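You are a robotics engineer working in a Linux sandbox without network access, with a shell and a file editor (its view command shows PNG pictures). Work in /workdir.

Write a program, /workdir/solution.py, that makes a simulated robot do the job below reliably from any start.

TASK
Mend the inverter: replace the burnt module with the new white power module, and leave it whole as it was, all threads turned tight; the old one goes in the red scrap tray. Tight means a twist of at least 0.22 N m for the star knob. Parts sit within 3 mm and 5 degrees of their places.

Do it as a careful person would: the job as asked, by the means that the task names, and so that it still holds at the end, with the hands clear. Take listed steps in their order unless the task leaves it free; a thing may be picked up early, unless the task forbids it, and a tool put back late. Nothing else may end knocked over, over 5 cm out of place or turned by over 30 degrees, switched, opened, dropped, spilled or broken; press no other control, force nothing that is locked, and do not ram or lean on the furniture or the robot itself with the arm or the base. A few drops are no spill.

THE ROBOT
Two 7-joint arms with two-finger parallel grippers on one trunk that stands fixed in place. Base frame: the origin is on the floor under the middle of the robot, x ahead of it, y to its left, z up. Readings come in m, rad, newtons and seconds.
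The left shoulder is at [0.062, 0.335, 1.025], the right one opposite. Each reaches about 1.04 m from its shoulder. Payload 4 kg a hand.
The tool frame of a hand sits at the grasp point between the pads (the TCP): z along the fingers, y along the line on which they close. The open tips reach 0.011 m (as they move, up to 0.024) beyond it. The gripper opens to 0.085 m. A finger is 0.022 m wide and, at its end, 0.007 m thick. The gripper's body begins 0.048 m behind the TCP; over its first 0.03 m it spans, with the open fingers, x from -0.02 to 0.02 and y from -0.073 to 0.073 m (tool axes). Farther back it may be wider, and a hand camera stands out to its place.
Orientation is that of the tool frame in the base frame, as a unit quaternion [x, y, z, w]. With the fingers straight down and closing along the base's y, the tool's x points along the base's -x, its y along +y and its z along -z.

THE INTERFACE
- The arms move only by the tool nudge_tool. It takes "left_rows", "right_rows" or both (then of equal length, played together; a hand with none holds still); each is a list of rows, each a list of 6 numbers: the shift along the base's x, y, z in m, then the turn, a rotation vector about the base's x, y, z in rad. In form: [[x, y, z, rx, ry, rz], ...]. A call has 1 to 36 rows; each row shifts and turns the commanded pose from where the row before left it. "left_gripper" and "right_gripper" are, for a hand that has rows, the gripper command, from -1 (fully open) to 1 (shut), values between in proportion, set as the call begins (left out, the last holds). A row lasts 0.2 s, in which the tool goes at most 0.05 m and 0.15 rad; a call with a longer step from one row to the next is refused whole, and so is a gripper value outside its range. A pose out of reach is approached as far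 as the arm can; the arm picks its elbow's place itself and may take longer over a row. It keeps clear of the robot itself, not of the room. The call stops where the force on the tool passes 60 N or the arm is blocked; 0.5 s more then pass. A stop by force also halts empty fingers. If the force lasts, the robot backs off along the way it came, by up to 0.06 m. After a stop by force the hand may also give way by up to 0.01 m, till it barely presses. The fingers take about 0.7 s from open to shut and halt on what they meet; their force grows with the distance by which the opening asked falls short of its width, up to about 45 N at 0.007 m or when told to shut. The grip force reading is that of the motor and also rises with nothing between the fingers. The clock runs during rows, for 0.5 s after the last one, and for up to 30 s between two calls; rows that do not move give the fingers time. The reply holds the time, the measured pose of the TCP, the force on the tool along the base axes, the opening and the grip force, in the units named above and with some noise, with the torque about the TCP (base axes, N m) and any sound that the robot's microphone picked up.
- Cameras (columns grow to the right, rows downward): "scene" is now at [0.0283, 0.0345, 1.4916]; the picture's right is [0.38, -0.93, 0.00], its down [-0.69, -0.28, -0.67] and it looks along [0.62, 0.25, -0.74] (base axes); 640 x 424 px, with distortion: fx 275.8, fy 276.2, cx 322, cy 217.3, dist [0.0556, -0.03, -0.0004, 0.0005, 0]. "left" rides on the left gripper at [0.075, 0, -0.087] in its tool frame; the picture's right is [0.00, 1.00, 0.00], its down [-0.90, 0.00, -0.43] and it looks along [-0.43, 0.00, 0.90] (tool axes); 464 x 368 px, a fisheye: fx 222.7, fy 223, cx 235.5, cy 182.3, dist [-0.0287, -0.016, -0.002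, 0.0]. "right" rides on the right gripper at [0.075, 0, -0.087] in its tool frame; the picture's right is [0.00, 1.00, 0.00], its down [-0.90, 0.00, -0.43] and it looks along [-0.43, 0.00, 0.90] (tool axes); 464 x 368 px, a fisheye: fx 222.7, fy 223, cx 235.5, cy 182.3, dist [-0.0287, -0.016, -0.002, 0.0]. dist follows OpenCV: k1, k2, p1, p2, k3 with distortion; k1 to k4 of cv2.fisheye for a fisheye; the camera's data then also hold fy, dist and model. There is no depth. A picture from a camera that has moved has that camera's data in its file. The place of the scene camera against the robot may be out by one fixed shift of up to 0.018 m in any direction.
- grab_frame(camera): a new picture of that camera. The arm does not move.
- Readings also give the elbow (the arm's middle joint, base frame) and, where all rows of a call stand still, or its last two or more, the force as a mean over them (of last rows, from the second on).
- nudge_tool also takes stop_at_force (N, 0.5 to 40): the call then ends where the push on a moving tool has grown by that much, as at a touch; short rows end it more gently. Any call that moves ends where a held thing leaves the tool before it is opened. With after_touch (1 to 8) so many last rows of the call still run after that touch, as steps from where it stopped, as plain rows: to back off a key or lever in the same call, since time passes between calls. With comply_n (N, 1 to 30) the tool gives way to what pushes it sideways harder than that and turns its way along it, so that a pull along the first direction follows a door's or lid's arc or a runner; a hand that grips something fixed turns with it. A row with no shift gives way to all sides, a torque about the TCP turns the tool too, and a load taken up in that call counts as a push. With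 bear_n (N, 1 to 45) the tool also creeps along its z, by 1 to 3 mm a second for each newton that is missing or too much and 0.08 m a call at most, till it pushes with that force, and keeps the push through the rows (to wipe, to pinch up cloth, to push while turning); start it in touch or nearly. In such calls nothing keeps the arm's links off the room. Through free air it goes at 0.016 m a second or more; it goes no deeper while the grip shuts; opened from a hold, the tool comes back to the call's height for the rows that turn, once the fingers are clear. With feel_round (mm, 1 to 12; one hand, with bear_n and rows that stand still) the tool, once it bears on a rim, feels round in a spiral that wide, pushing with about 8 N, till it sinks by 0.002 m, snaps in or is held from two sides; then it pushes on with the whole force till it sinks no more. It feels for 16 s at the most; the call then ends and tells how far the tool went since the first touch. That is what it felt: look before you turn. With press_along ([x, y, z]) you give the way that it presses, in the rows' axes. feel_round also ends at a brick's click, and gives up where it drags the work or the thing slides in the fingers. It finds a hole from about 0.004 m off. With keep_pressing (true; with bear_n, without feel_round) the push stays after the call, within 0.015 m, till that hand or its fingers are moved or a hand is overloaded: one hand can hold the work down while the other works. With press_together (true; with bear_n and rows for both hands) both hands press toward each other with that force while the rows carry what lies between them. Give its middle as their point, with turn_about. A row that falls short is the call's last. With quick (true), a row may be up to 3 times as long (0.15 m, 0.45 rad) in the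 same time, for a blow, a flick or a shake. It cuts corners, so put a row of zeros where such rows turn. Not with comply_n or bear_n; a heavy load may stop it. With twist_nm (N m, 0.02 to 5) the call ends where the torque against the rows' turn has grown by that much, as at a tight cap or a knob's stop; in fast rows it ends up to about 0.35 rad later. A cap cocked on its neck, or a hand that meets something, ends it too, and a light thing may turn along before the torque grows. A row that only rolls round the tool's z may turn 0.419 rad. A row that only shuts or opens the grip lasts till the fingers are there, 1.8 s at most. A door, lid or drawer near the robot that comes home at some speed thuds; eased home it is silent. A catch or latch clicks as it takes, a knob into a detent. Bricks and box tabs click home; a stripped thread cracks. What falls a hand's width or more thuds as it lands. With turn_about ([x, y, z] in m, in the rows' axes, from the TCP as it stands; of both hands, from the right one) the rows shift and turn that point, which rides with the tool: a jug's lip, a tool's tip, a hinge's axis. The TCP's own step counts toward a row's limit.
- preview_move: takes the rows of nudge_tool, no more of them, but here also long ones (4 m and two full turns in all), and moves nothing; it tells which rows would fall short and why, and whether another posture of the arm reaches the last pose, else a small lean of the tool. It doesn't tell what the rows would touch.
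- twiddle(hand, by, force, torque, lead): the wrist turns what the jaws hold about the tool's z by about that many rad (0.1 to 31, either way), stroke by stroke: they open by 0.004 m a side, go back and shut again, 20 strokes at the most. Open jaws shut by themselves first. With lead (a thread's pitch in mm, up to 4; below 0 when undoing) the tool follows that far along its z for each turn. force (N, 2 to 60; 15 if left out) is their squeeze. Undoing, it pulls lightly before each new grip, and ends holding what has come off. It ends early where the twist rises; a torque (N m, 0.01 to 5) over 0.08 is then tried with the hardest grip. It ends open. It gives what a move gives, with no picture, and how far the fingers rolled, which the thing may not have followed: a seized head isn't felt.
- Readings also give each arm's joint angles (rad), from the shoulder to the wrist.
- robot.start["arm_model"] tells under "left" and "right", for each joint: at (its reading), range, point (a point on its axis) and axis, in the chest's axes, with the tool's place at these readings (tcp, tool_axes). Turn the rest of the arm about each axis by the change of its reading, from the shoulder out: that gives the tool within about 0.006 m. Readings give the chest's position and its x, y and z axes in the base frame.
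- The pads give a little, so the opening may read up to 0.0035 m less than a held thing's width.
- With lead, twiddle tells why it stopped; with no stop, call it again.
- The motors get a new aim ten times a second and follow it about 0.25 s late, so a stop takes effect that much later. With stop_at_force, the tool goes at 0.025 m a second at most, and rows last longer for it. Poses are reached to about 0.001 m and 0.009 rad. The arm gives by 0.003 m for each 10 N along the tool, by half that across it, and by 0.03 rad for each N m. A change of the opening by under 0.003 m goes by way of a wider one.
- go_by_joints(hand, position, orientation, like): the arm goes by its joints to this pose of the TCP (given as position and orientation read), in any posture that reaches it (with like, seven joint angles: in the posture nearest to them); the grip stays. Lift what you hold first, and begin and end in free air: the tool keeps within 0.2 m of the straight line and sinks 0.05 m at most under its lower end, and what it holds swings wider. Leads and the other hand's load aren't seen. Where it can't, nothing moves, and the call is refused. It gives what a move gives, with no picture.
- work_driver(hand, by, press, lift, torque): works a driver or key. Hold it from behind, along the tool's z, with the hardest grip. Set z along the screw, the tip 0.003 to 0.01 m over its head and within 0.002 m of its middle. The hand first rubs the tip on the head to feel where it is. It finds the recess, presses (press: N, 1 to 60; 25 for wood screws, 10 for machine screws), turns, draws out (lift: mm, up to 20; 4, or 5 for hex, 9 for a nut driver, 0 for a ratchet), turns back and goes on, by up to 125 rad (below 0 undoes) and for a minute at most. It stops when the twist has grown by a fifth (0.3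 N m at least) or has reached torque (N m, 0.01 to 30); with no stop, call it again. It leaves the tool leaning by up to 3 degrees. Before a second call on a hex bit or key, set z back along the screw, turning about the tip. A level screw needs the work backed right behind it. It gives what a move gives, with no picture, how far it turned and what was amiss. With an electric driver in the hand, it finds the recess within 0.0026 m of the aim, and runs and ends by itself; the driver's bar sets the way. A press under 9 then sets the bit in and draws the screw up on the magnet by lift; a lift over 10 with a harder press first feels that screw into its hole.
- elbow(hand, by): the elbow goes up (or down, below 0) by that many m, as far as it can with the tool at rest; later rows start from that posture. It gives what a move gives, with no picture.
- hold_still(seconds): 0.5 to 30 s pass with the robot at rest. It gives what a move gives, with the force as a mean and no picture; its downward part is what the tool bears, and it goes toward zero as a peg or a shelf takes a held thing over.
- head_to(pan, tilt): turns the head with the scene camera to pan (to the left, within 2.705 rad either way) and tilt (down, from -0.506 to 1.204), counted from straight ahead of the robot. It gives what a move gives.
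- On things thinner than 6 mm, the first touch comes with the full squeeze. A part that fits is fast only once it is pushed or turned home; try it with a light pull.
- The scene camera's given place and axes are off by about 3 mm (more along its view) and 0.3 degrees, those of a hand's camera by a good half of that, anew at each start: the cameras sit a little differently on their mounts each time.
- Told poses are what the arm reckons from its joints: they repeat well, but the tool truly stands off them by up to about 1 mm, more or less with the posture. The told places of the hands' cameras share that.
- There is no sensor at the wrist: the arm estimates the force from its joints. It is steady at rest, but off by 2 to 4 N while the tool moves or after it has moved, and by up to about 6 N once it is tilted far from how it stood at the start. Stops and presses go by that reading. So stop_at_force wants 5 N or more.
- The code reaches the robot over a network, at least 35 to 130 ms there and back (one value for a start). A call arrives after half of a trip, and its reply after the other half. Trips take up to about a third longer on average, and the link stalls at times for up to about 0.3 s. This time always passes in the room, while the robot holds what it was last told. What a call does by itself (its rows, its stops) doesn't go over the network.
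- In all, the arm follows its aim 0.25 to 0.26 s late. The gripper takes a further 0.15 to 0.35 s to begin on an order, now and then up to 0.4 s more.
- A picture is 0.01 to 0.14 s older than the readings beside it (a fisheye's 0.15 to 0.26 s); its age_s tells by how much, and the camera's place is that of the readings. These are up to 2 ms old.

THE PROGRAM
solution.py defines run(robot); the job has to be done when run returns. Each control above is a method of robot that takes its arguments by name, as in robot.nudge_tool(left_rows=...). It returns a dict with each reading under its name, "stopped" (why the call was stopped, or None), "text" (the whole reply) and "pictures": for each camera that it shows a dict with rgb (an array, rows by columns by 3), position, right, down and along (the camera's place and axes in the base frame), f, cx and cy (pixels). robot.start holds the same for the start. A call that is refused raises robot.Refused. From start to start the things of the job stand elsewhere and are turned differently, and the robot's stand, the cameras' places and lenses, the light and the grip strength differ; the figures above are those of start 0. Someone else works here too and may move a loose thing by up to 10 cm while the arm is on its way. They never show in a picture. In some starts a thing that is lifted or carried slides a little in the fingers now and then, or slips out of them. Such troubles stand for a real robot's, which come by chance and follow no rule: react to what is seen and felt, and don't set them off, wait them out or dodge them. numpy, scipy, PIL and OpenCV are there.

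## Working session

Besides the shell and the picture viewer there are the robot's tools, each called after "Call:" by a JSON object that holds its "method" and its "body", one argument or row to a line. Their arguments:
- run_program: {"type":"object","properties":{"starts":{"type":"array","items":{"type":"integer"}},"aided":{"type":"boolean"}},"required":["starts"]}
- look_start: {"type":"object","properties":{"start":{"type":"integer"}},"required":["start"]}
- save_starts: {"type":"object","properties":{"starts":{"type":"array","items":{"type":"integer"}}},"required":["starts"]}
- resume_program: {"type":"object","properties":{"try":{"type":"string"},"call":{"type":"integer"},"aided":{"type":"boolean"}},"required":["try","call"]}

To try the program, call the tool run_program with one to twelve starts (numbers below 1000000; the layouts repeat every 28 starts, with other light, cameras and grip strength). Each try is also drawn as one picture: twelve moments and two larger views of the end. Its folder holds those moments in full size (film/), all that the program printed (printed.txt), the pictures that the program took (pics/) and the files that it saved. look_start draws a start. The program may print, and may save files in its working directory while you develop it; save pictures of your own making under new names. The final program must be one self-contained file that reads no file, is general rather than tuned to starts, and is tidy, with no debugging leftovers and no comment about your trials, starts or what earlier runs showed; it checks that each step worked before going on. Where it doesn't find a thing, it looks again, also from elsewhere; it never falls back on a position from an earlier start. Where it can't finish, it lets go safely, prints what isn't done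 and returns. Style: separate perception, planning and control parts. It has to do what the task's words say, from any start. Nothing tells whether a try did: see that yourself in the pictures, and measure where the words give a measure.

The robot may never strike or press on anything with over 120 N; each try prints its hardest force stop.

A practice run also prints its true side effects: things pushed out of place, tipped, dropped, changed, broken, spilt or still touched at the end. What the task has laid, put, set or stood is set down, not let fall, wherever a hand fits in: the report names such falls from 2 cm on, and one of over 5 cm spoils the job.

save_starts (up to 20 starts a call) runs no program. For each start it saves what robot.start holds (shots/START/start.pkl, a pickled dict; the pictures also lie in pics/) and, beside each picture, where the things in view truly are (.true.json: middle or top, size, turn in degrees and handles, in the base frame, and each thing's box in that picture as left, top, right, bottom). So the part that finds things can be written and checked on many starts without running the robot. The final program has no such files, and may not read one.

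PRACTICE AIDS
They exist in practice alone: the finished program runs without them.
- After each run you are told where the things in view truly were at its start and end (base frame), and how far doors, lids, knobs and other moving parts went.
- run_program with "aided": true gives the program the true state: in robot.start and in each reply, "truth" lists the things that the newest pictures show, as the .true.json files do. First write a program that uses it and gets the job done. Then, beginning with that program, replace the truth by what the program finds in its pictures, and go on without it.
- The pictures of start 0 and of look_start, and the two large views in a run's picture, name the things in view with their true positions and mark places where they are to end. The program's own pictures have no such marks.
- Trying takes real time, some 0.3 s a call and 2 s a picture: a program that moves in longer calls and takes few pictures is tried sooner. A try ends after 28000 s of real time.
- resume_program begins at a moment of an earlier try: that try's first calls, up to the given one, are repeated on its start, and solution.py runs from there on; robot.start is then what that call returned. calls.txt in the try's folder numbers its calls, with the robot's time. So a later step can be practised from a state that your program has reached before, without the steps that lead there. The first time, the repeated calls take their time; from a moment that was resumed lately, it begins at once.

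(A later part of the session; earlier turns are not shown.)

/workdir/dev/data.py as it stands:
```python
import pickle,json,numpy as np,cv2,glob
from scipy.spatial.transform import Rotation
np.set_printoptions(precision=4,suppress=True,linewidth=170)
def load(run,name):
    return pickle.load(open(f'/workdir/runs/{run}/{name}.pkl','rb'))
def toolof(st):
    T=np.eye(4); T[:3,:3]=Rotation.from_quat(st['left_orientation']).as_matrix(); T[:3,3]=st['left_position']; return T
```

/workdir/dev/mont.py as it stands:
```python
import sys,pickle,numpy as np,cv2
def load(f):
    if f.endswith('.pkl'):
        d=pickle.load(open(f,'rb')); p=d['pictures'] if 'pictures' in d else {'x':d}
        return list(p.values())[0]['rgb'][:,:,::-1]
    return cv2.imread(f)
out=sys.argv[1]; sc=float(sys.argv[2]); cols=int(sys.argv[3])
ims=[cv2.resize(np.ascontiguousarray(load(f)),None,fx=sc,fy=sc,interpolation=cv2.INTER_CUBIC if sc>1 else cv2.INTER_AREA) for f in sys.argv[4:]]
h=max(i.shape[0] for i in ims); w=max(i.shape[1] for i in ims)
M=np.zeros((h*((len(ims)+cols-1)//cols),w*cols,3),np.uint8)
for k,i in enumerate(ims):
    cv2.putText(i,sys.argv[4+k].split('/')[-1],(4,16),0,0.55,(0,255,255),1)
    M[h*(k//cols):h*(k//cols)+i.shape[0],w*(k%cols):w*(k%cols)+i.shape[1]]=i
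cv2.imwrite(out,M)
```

View /tmp/m1.png

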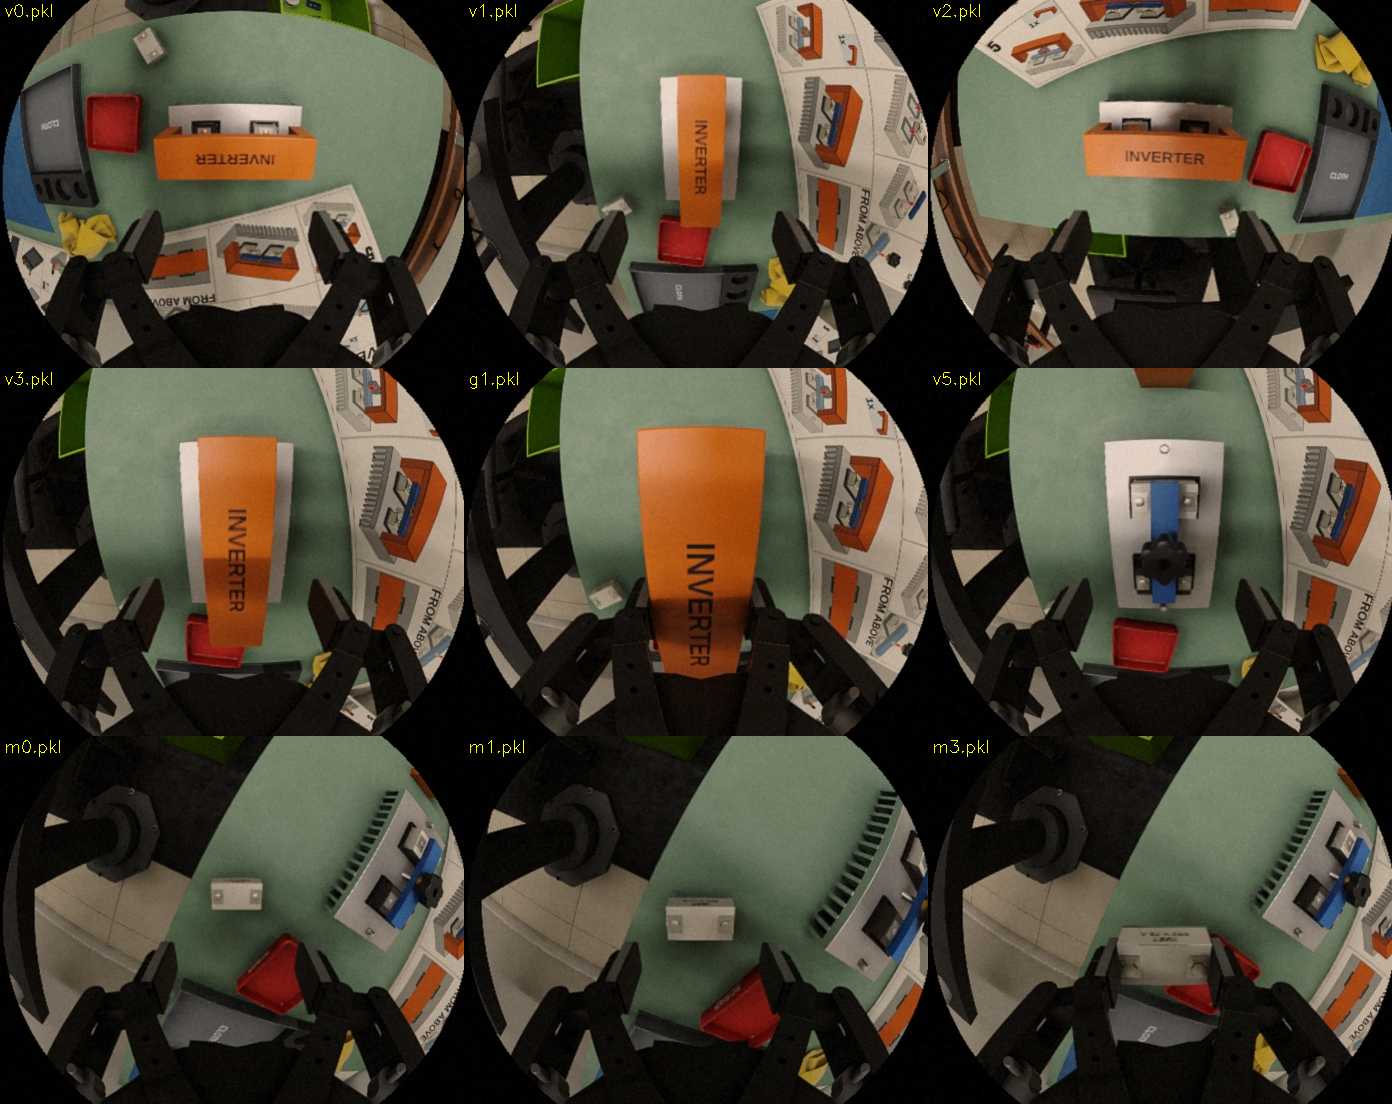

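```bash
cd /workdir && python3 dev/mont.py /tmp/m2.png 0.75 5 $(for i in 0 1 2 3 4 5 6 7 8 9 10 11 12 13 14 15 16 17 18 19; do echo runs/008_start0/d$i.pkl; done); python3 dev/mont.py /tmp/m3.png 0.75 4 $(for s in 2 5 7 9 11 23; do echo runs/014_start$s/v0.pkl runs/014_start$s/v5.pkl; done)
```

```text
(no output)
```

View /tmp/m2.png

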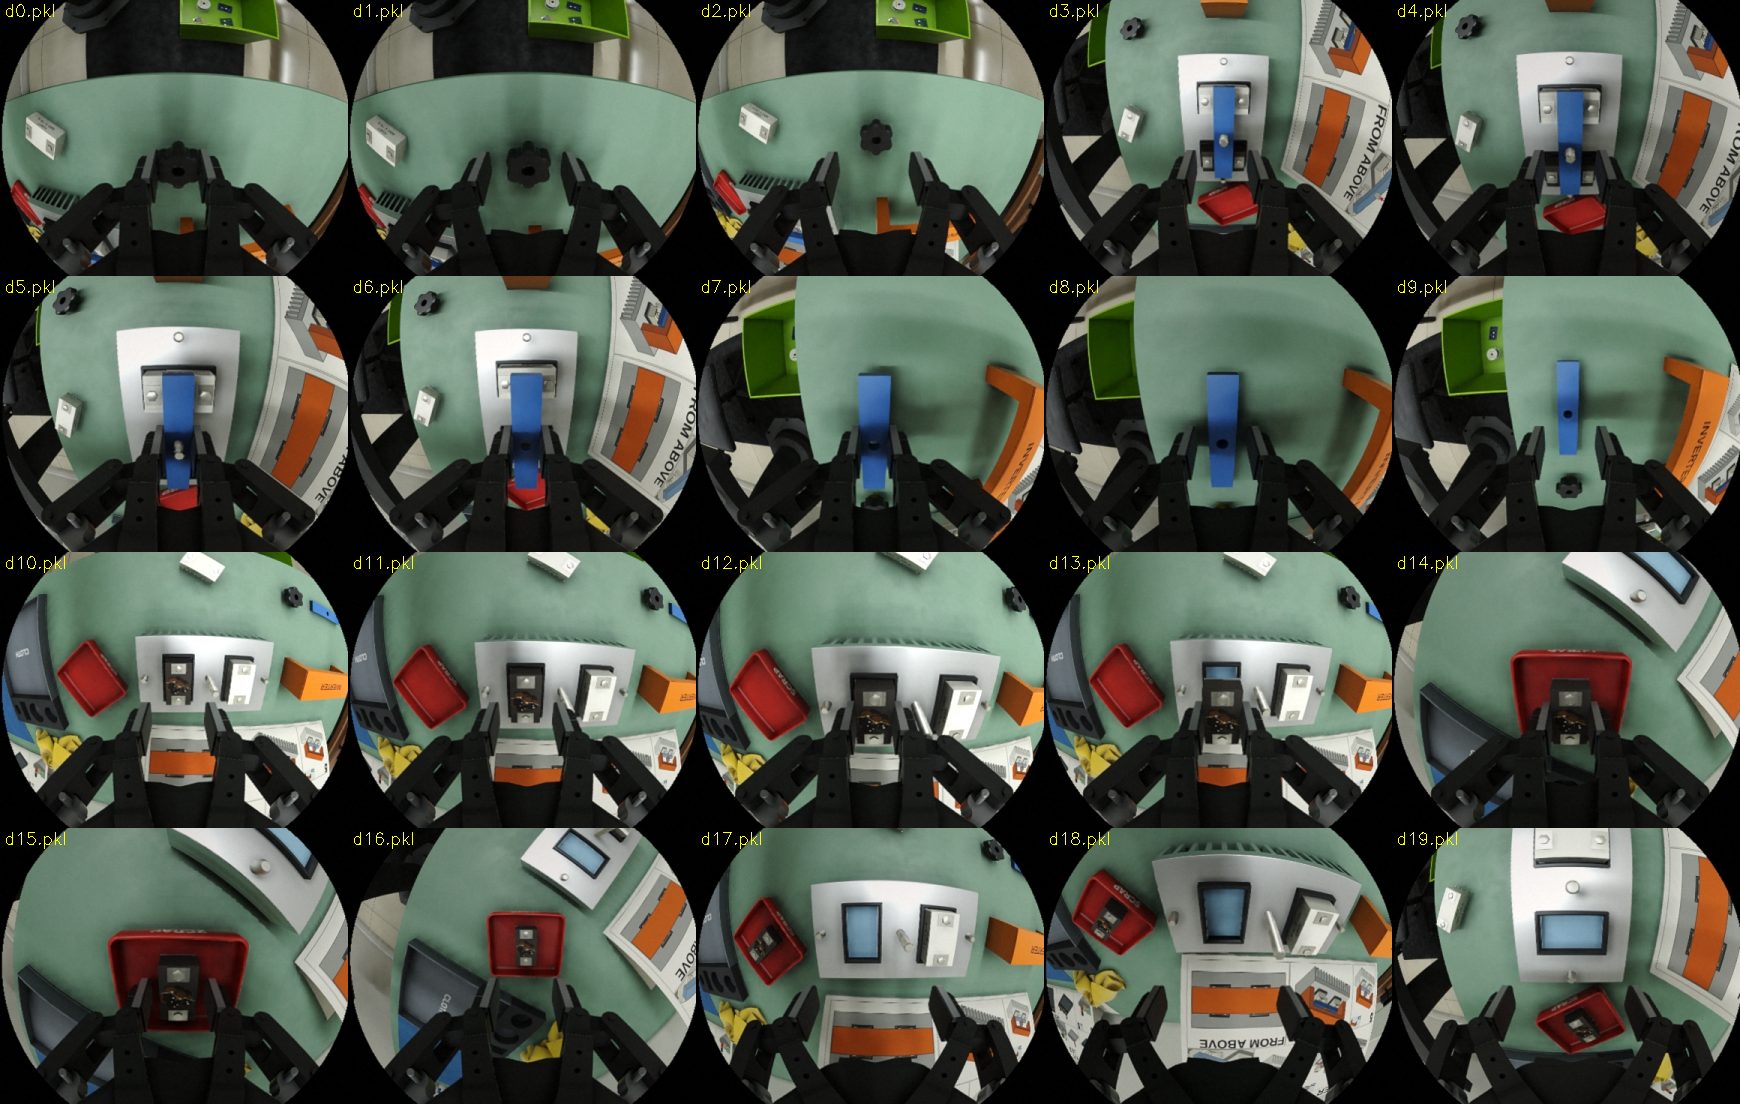

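View /tmp/m3.png

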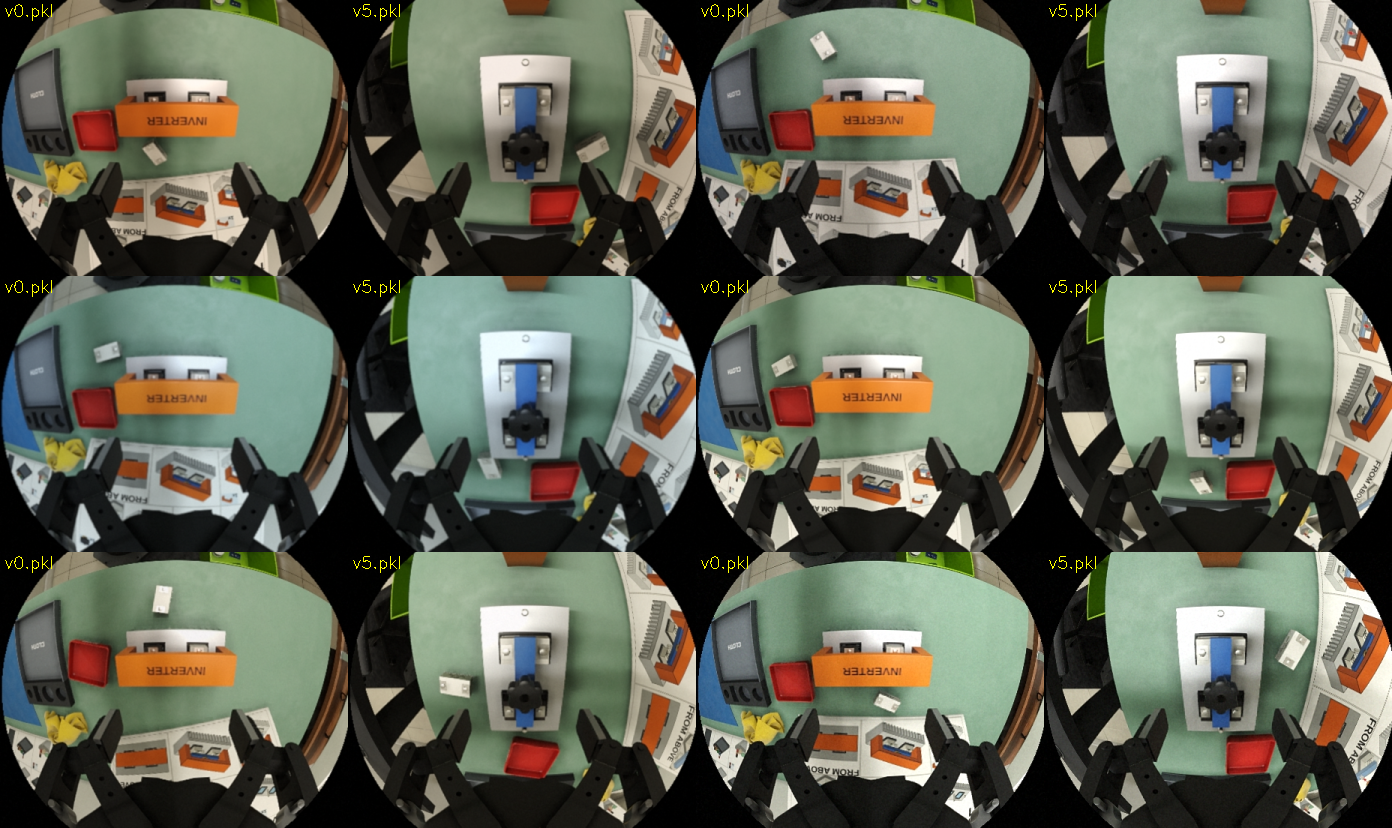

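```bash
cd /workdir && cat > dev/zoom.py <<'E'
import sys,pickle,numpy as np,cv2
# zoom.py out scale file x0 y0 x1 y1 [file x0 y0 x1 y1 ...]
out=sys.argv[1]; sc=float(sys.argv[2]); a=sys.argv[3:]; ims=[]
for i in range(0,len(a),5):
    f=a[i]; x0,y0,x1,y1=map(int,a[i+1:i+5])
    im=list(pickle.load(open(f,'rb'))['pictures'].values())[0]['rgb'][:,:,::-1] if f.endswith('pkl') else cv2.imread(f)
    im=(255*(im/255.)**0.7).astype(np.uint8)
    ims.append(cv2.resize(np.ascontiguousarray(im[y0:y1,x0:x1]),None,fx=sc,fy=sc,interpolation=cv2.INTER_CUBIC))
h=max(i.shape[0] for i in ims)
cv2.imwrite(out,np.hstack([np.pad(i,((0,h-i.shape[0]),(0,4),(0,0))) for i in ims]))
E
python3 dev/zoom.py /tmp/z1.png 4 runs/008_start0/d18.pkl 120 20 420 190 runs/008_start0/d2.pkl 195 140 275 220; python3 dev/zoom.py /tmp/z2.png 4 runs/014_start11/v5.pkl 160 60 310 260 runs/014_start1/m1.pkl 190 150 290 220 runs/008_start0/d16.pkl 115 100 245 210
```

```text
(no output)
```

View /tmp/z1.png

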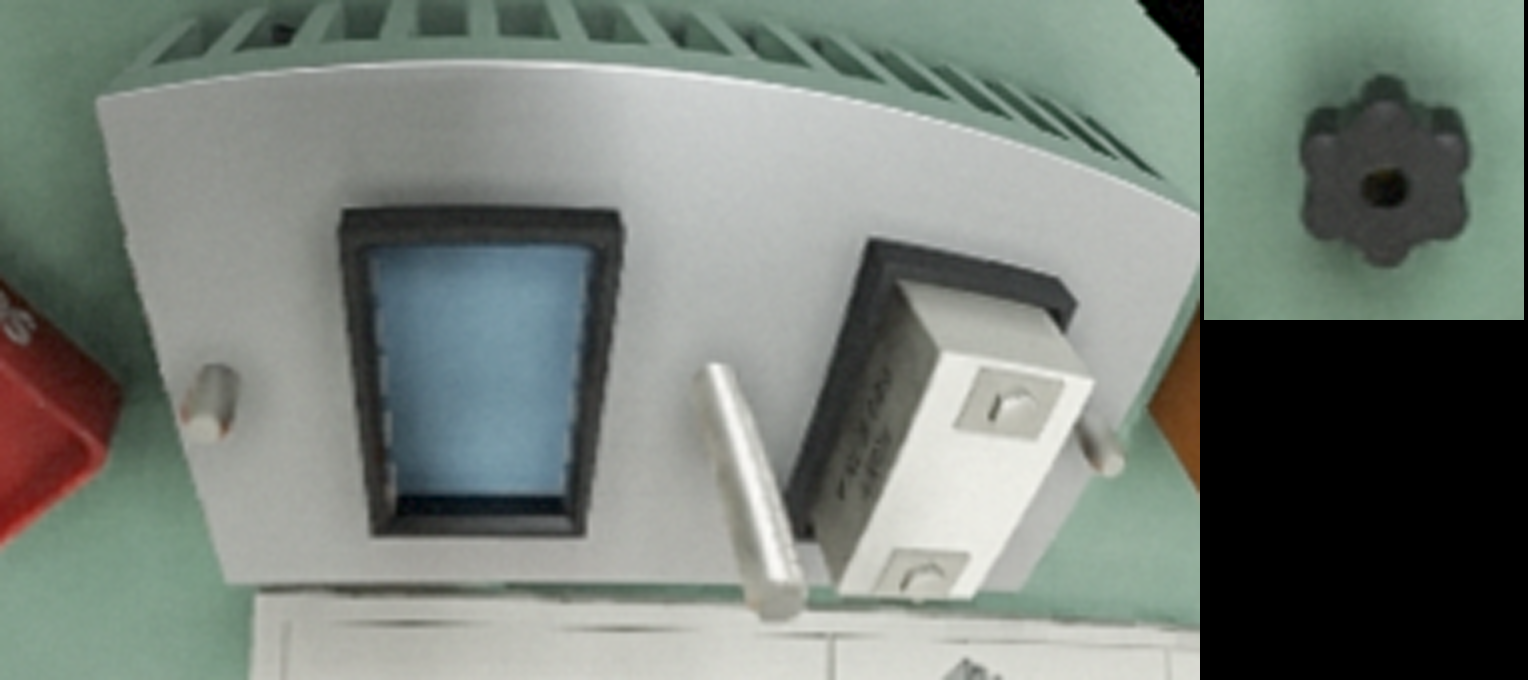

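View /tmp/z2.png

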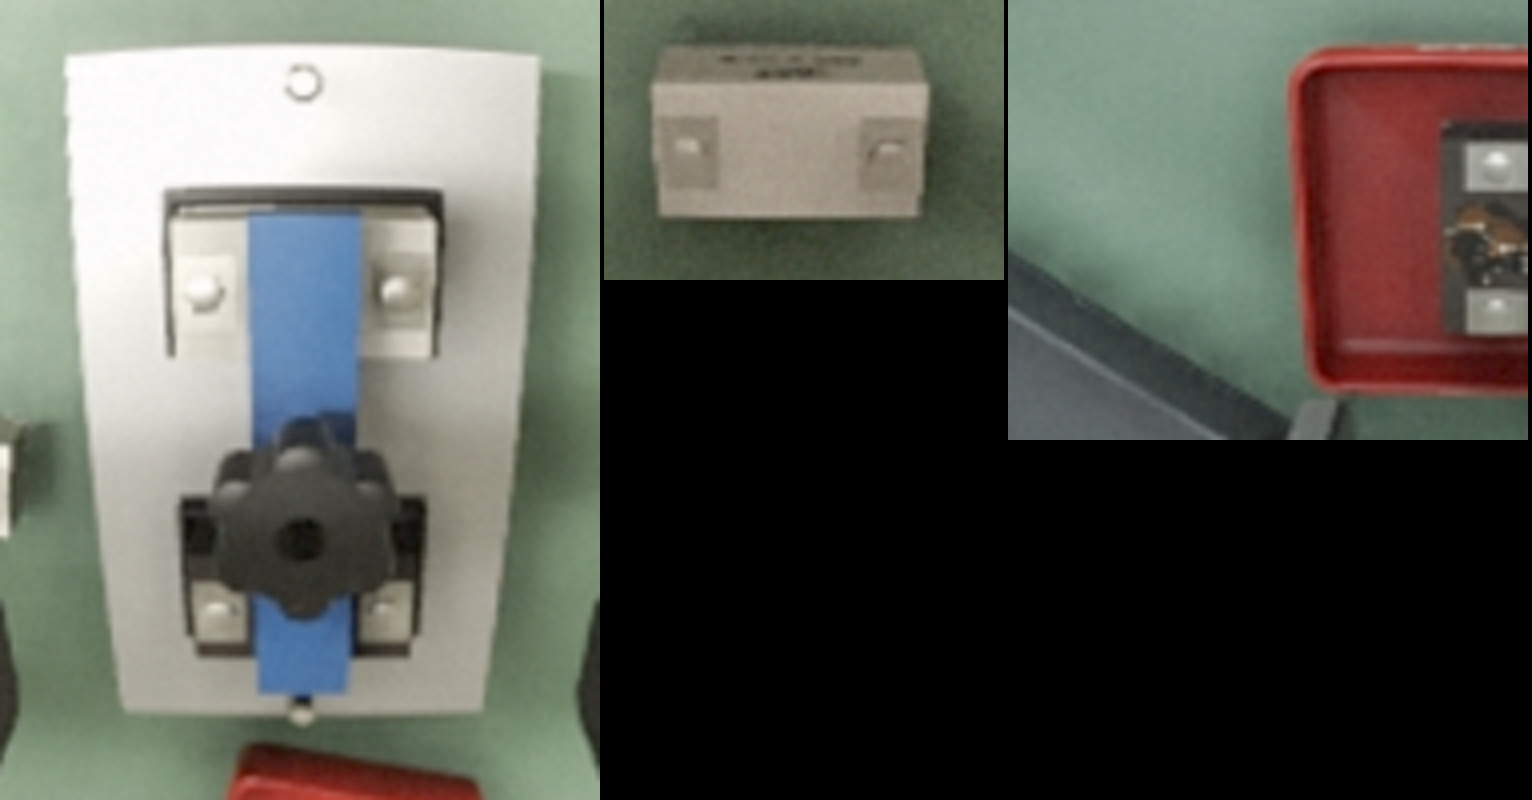

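```bash
cd /workdir && cat > dev/colstat.py <<'E'
import sys; sys.path.insert(0,'/workdir/dev')
from data import *
import matplotlib; matplotlib.use('Agg'); import matplotlib.pyplot as plt
def bench_colour(rgb):
    c=cv2.GaussianBlur(rgb.astype(np.float32),(0,0),2)[::3,::3].reshape(-1,3)+4
    a=np.log(c[:,0]/c[:,1]); b=np.log(c[:,2]/c[:,1])
    m=(a<-0.08)&(a>-0.6)&(b<0.12)&(b>-0.55)&(c[:,1]>60)&(a+b<-0.25)
    return np.median(a[m]),np.median(b[m]),np.median(c[m,1]),m.mean()
fig,ax=plt.subplots(4,4,figsize=(18,16))
fs=[(f'014_start{s}',n) for s in (1,2,5,7,9,11,23) for n in ('v0','v5')]+[('008_start0','d10'),('008_start0','d7')]
for k,(r,n) in enumerate(fs):
    rgb=load(r,n)['pictures']['left']['rgb']
    A,B,G,f=bench_colour(rgb); print(r,n,round(A,3),round(B,3),G,round(f,2))
    c=cv2.GaussianBlur(rgb.astype(np.float32),(0,0),1)[::2,::2].reshape(-1,3)+4
    a=np.log(c[:,0]/c[:,1])-A; b=np.log(c[:,2]/c[:,1])-B; m=c.max(1)>0.3*G
    x=ax.flat[k]; x.scatter(a[m],b[m],c=np.clip((c[m]-4)/255,0,1),s=2); x.set_xlim(-1.2,2.2); x.set_ylim(-1.6,1.2); x.grid(); x.set_facecolor('#ffffc0')
plt.tight_layout(); plt.savefig('/tmp/c.png',dpi=80)
E
python3 dev/colstat.py
```

```text
Traceback (most recent call last):
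  File "/workdir/dev/colstat.py", line 3, in <module>
    import matplotlib; matplotlib.use('Agg'); import matplotlib.pyplot as plt
    ^^^^^^^^^^^^^^^^^
ModuleNotFoundError: No module named 'matplotlib'
```

```bash
cd /workdir && cat > dev/colstat.py <<'E'
import sys; sys.path.insert(0,'/workdir/dev')
from data import *
def bench_colour(rgb):
    c=cv2.GaussianBlur(rgb.astype(np.float32),(0,0),2)[::3,::3].reshape(-1,3)+4
    a=np.log(c[:,0]/c[:,1]); b=np.log(c[:,2]/c[:,1])
    m=(a<-0.08)&(a>-0.6)&(b<0.12)&(b>-0.55)&(c[:,1]>60)&(a+b<-0.25)
    return np.median(a[m]),np.median(b[m]),np.median(c[m,1]),m.mean()
fs=[(f'014_start{s}',n) for s in (1,2,5,7,11) for n in ('v0','v5')]+[('008_start0','d10'),('008_start0','d7')]
ims=[]
for k,(r,n) in enumerate(fs):
    rgb=load(r,n)['pictures']['left']['rgb']
    A,B,G,f=bench_colour(rgb); print(r,n,round(A,3),round(B,3),G,round(f,2))
    c=cv2.GaussianBlur(rgb.astype(np.float32),(0,0),1).reshape(-1,3)+4
    a=np.log(c[:,0]/c[:,1])-A; b=np.log(c[:,2]/c[:,1])-B; m=c.max(1)>0.3*G
    im=np.full((400,480,3),(190,255,255),np.uint8)
    U=lambda a:(a+1)*150; V=lambda b:(1.1-b)*150
    for t in np.arange(-1.5,2.5,.5):
        cv2.line(im,(int(U(t)),0),(int(U(t)),400),(0,0,0) if t==0 else (160,200,200)); cv2.line(im,(0,int(V(t))),(480,int(V(t))),(0,0,0) if t==0 else (160,200,200))
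    u=U(a[m]).astype(int).clip(0,479); v=V(b[m]).astype(int).clip(0,399); im[v,u]=(c[m]-4).clip(0,255)[:,::-1]
    ims.append(im)
cv2.imwrite('/tmp/c.png',np.vstack([np.hstack(ims[i:i+4]) for i in range(0,12,4)]))
E
python3 dev/colstat.py
```

```text
014_start1 v0 -0.11 -0.213 131.82654 0.28
014_start1 v5 -0.111 -0.217 117.59549 0.23
014_start2 v0 -0.127 -0.216 149.13333 0.34
014_start2 v5 -0.126 -0.218 136.43625 0.3
014_start5 v0 -0.166 -0.144 161.61232 0.31
014_start5 v5 -0.158 -0.139 160.3721 0.26
014_start7 v0 -0.256 -0.079 164.16846 0.34
014_start7 v5 -0.25 -0.076 164.51971 0.3
014_start11 v0 -0.159 -0.2 157.66132 0.33
014_start11 v5 -0.152 -0.2 152.28754 0.3
008_start0 d10 -0.215 -0.142 157.31375 0.33
008_start0 d7 -0.235 -0.156 142.84724 0.38
```

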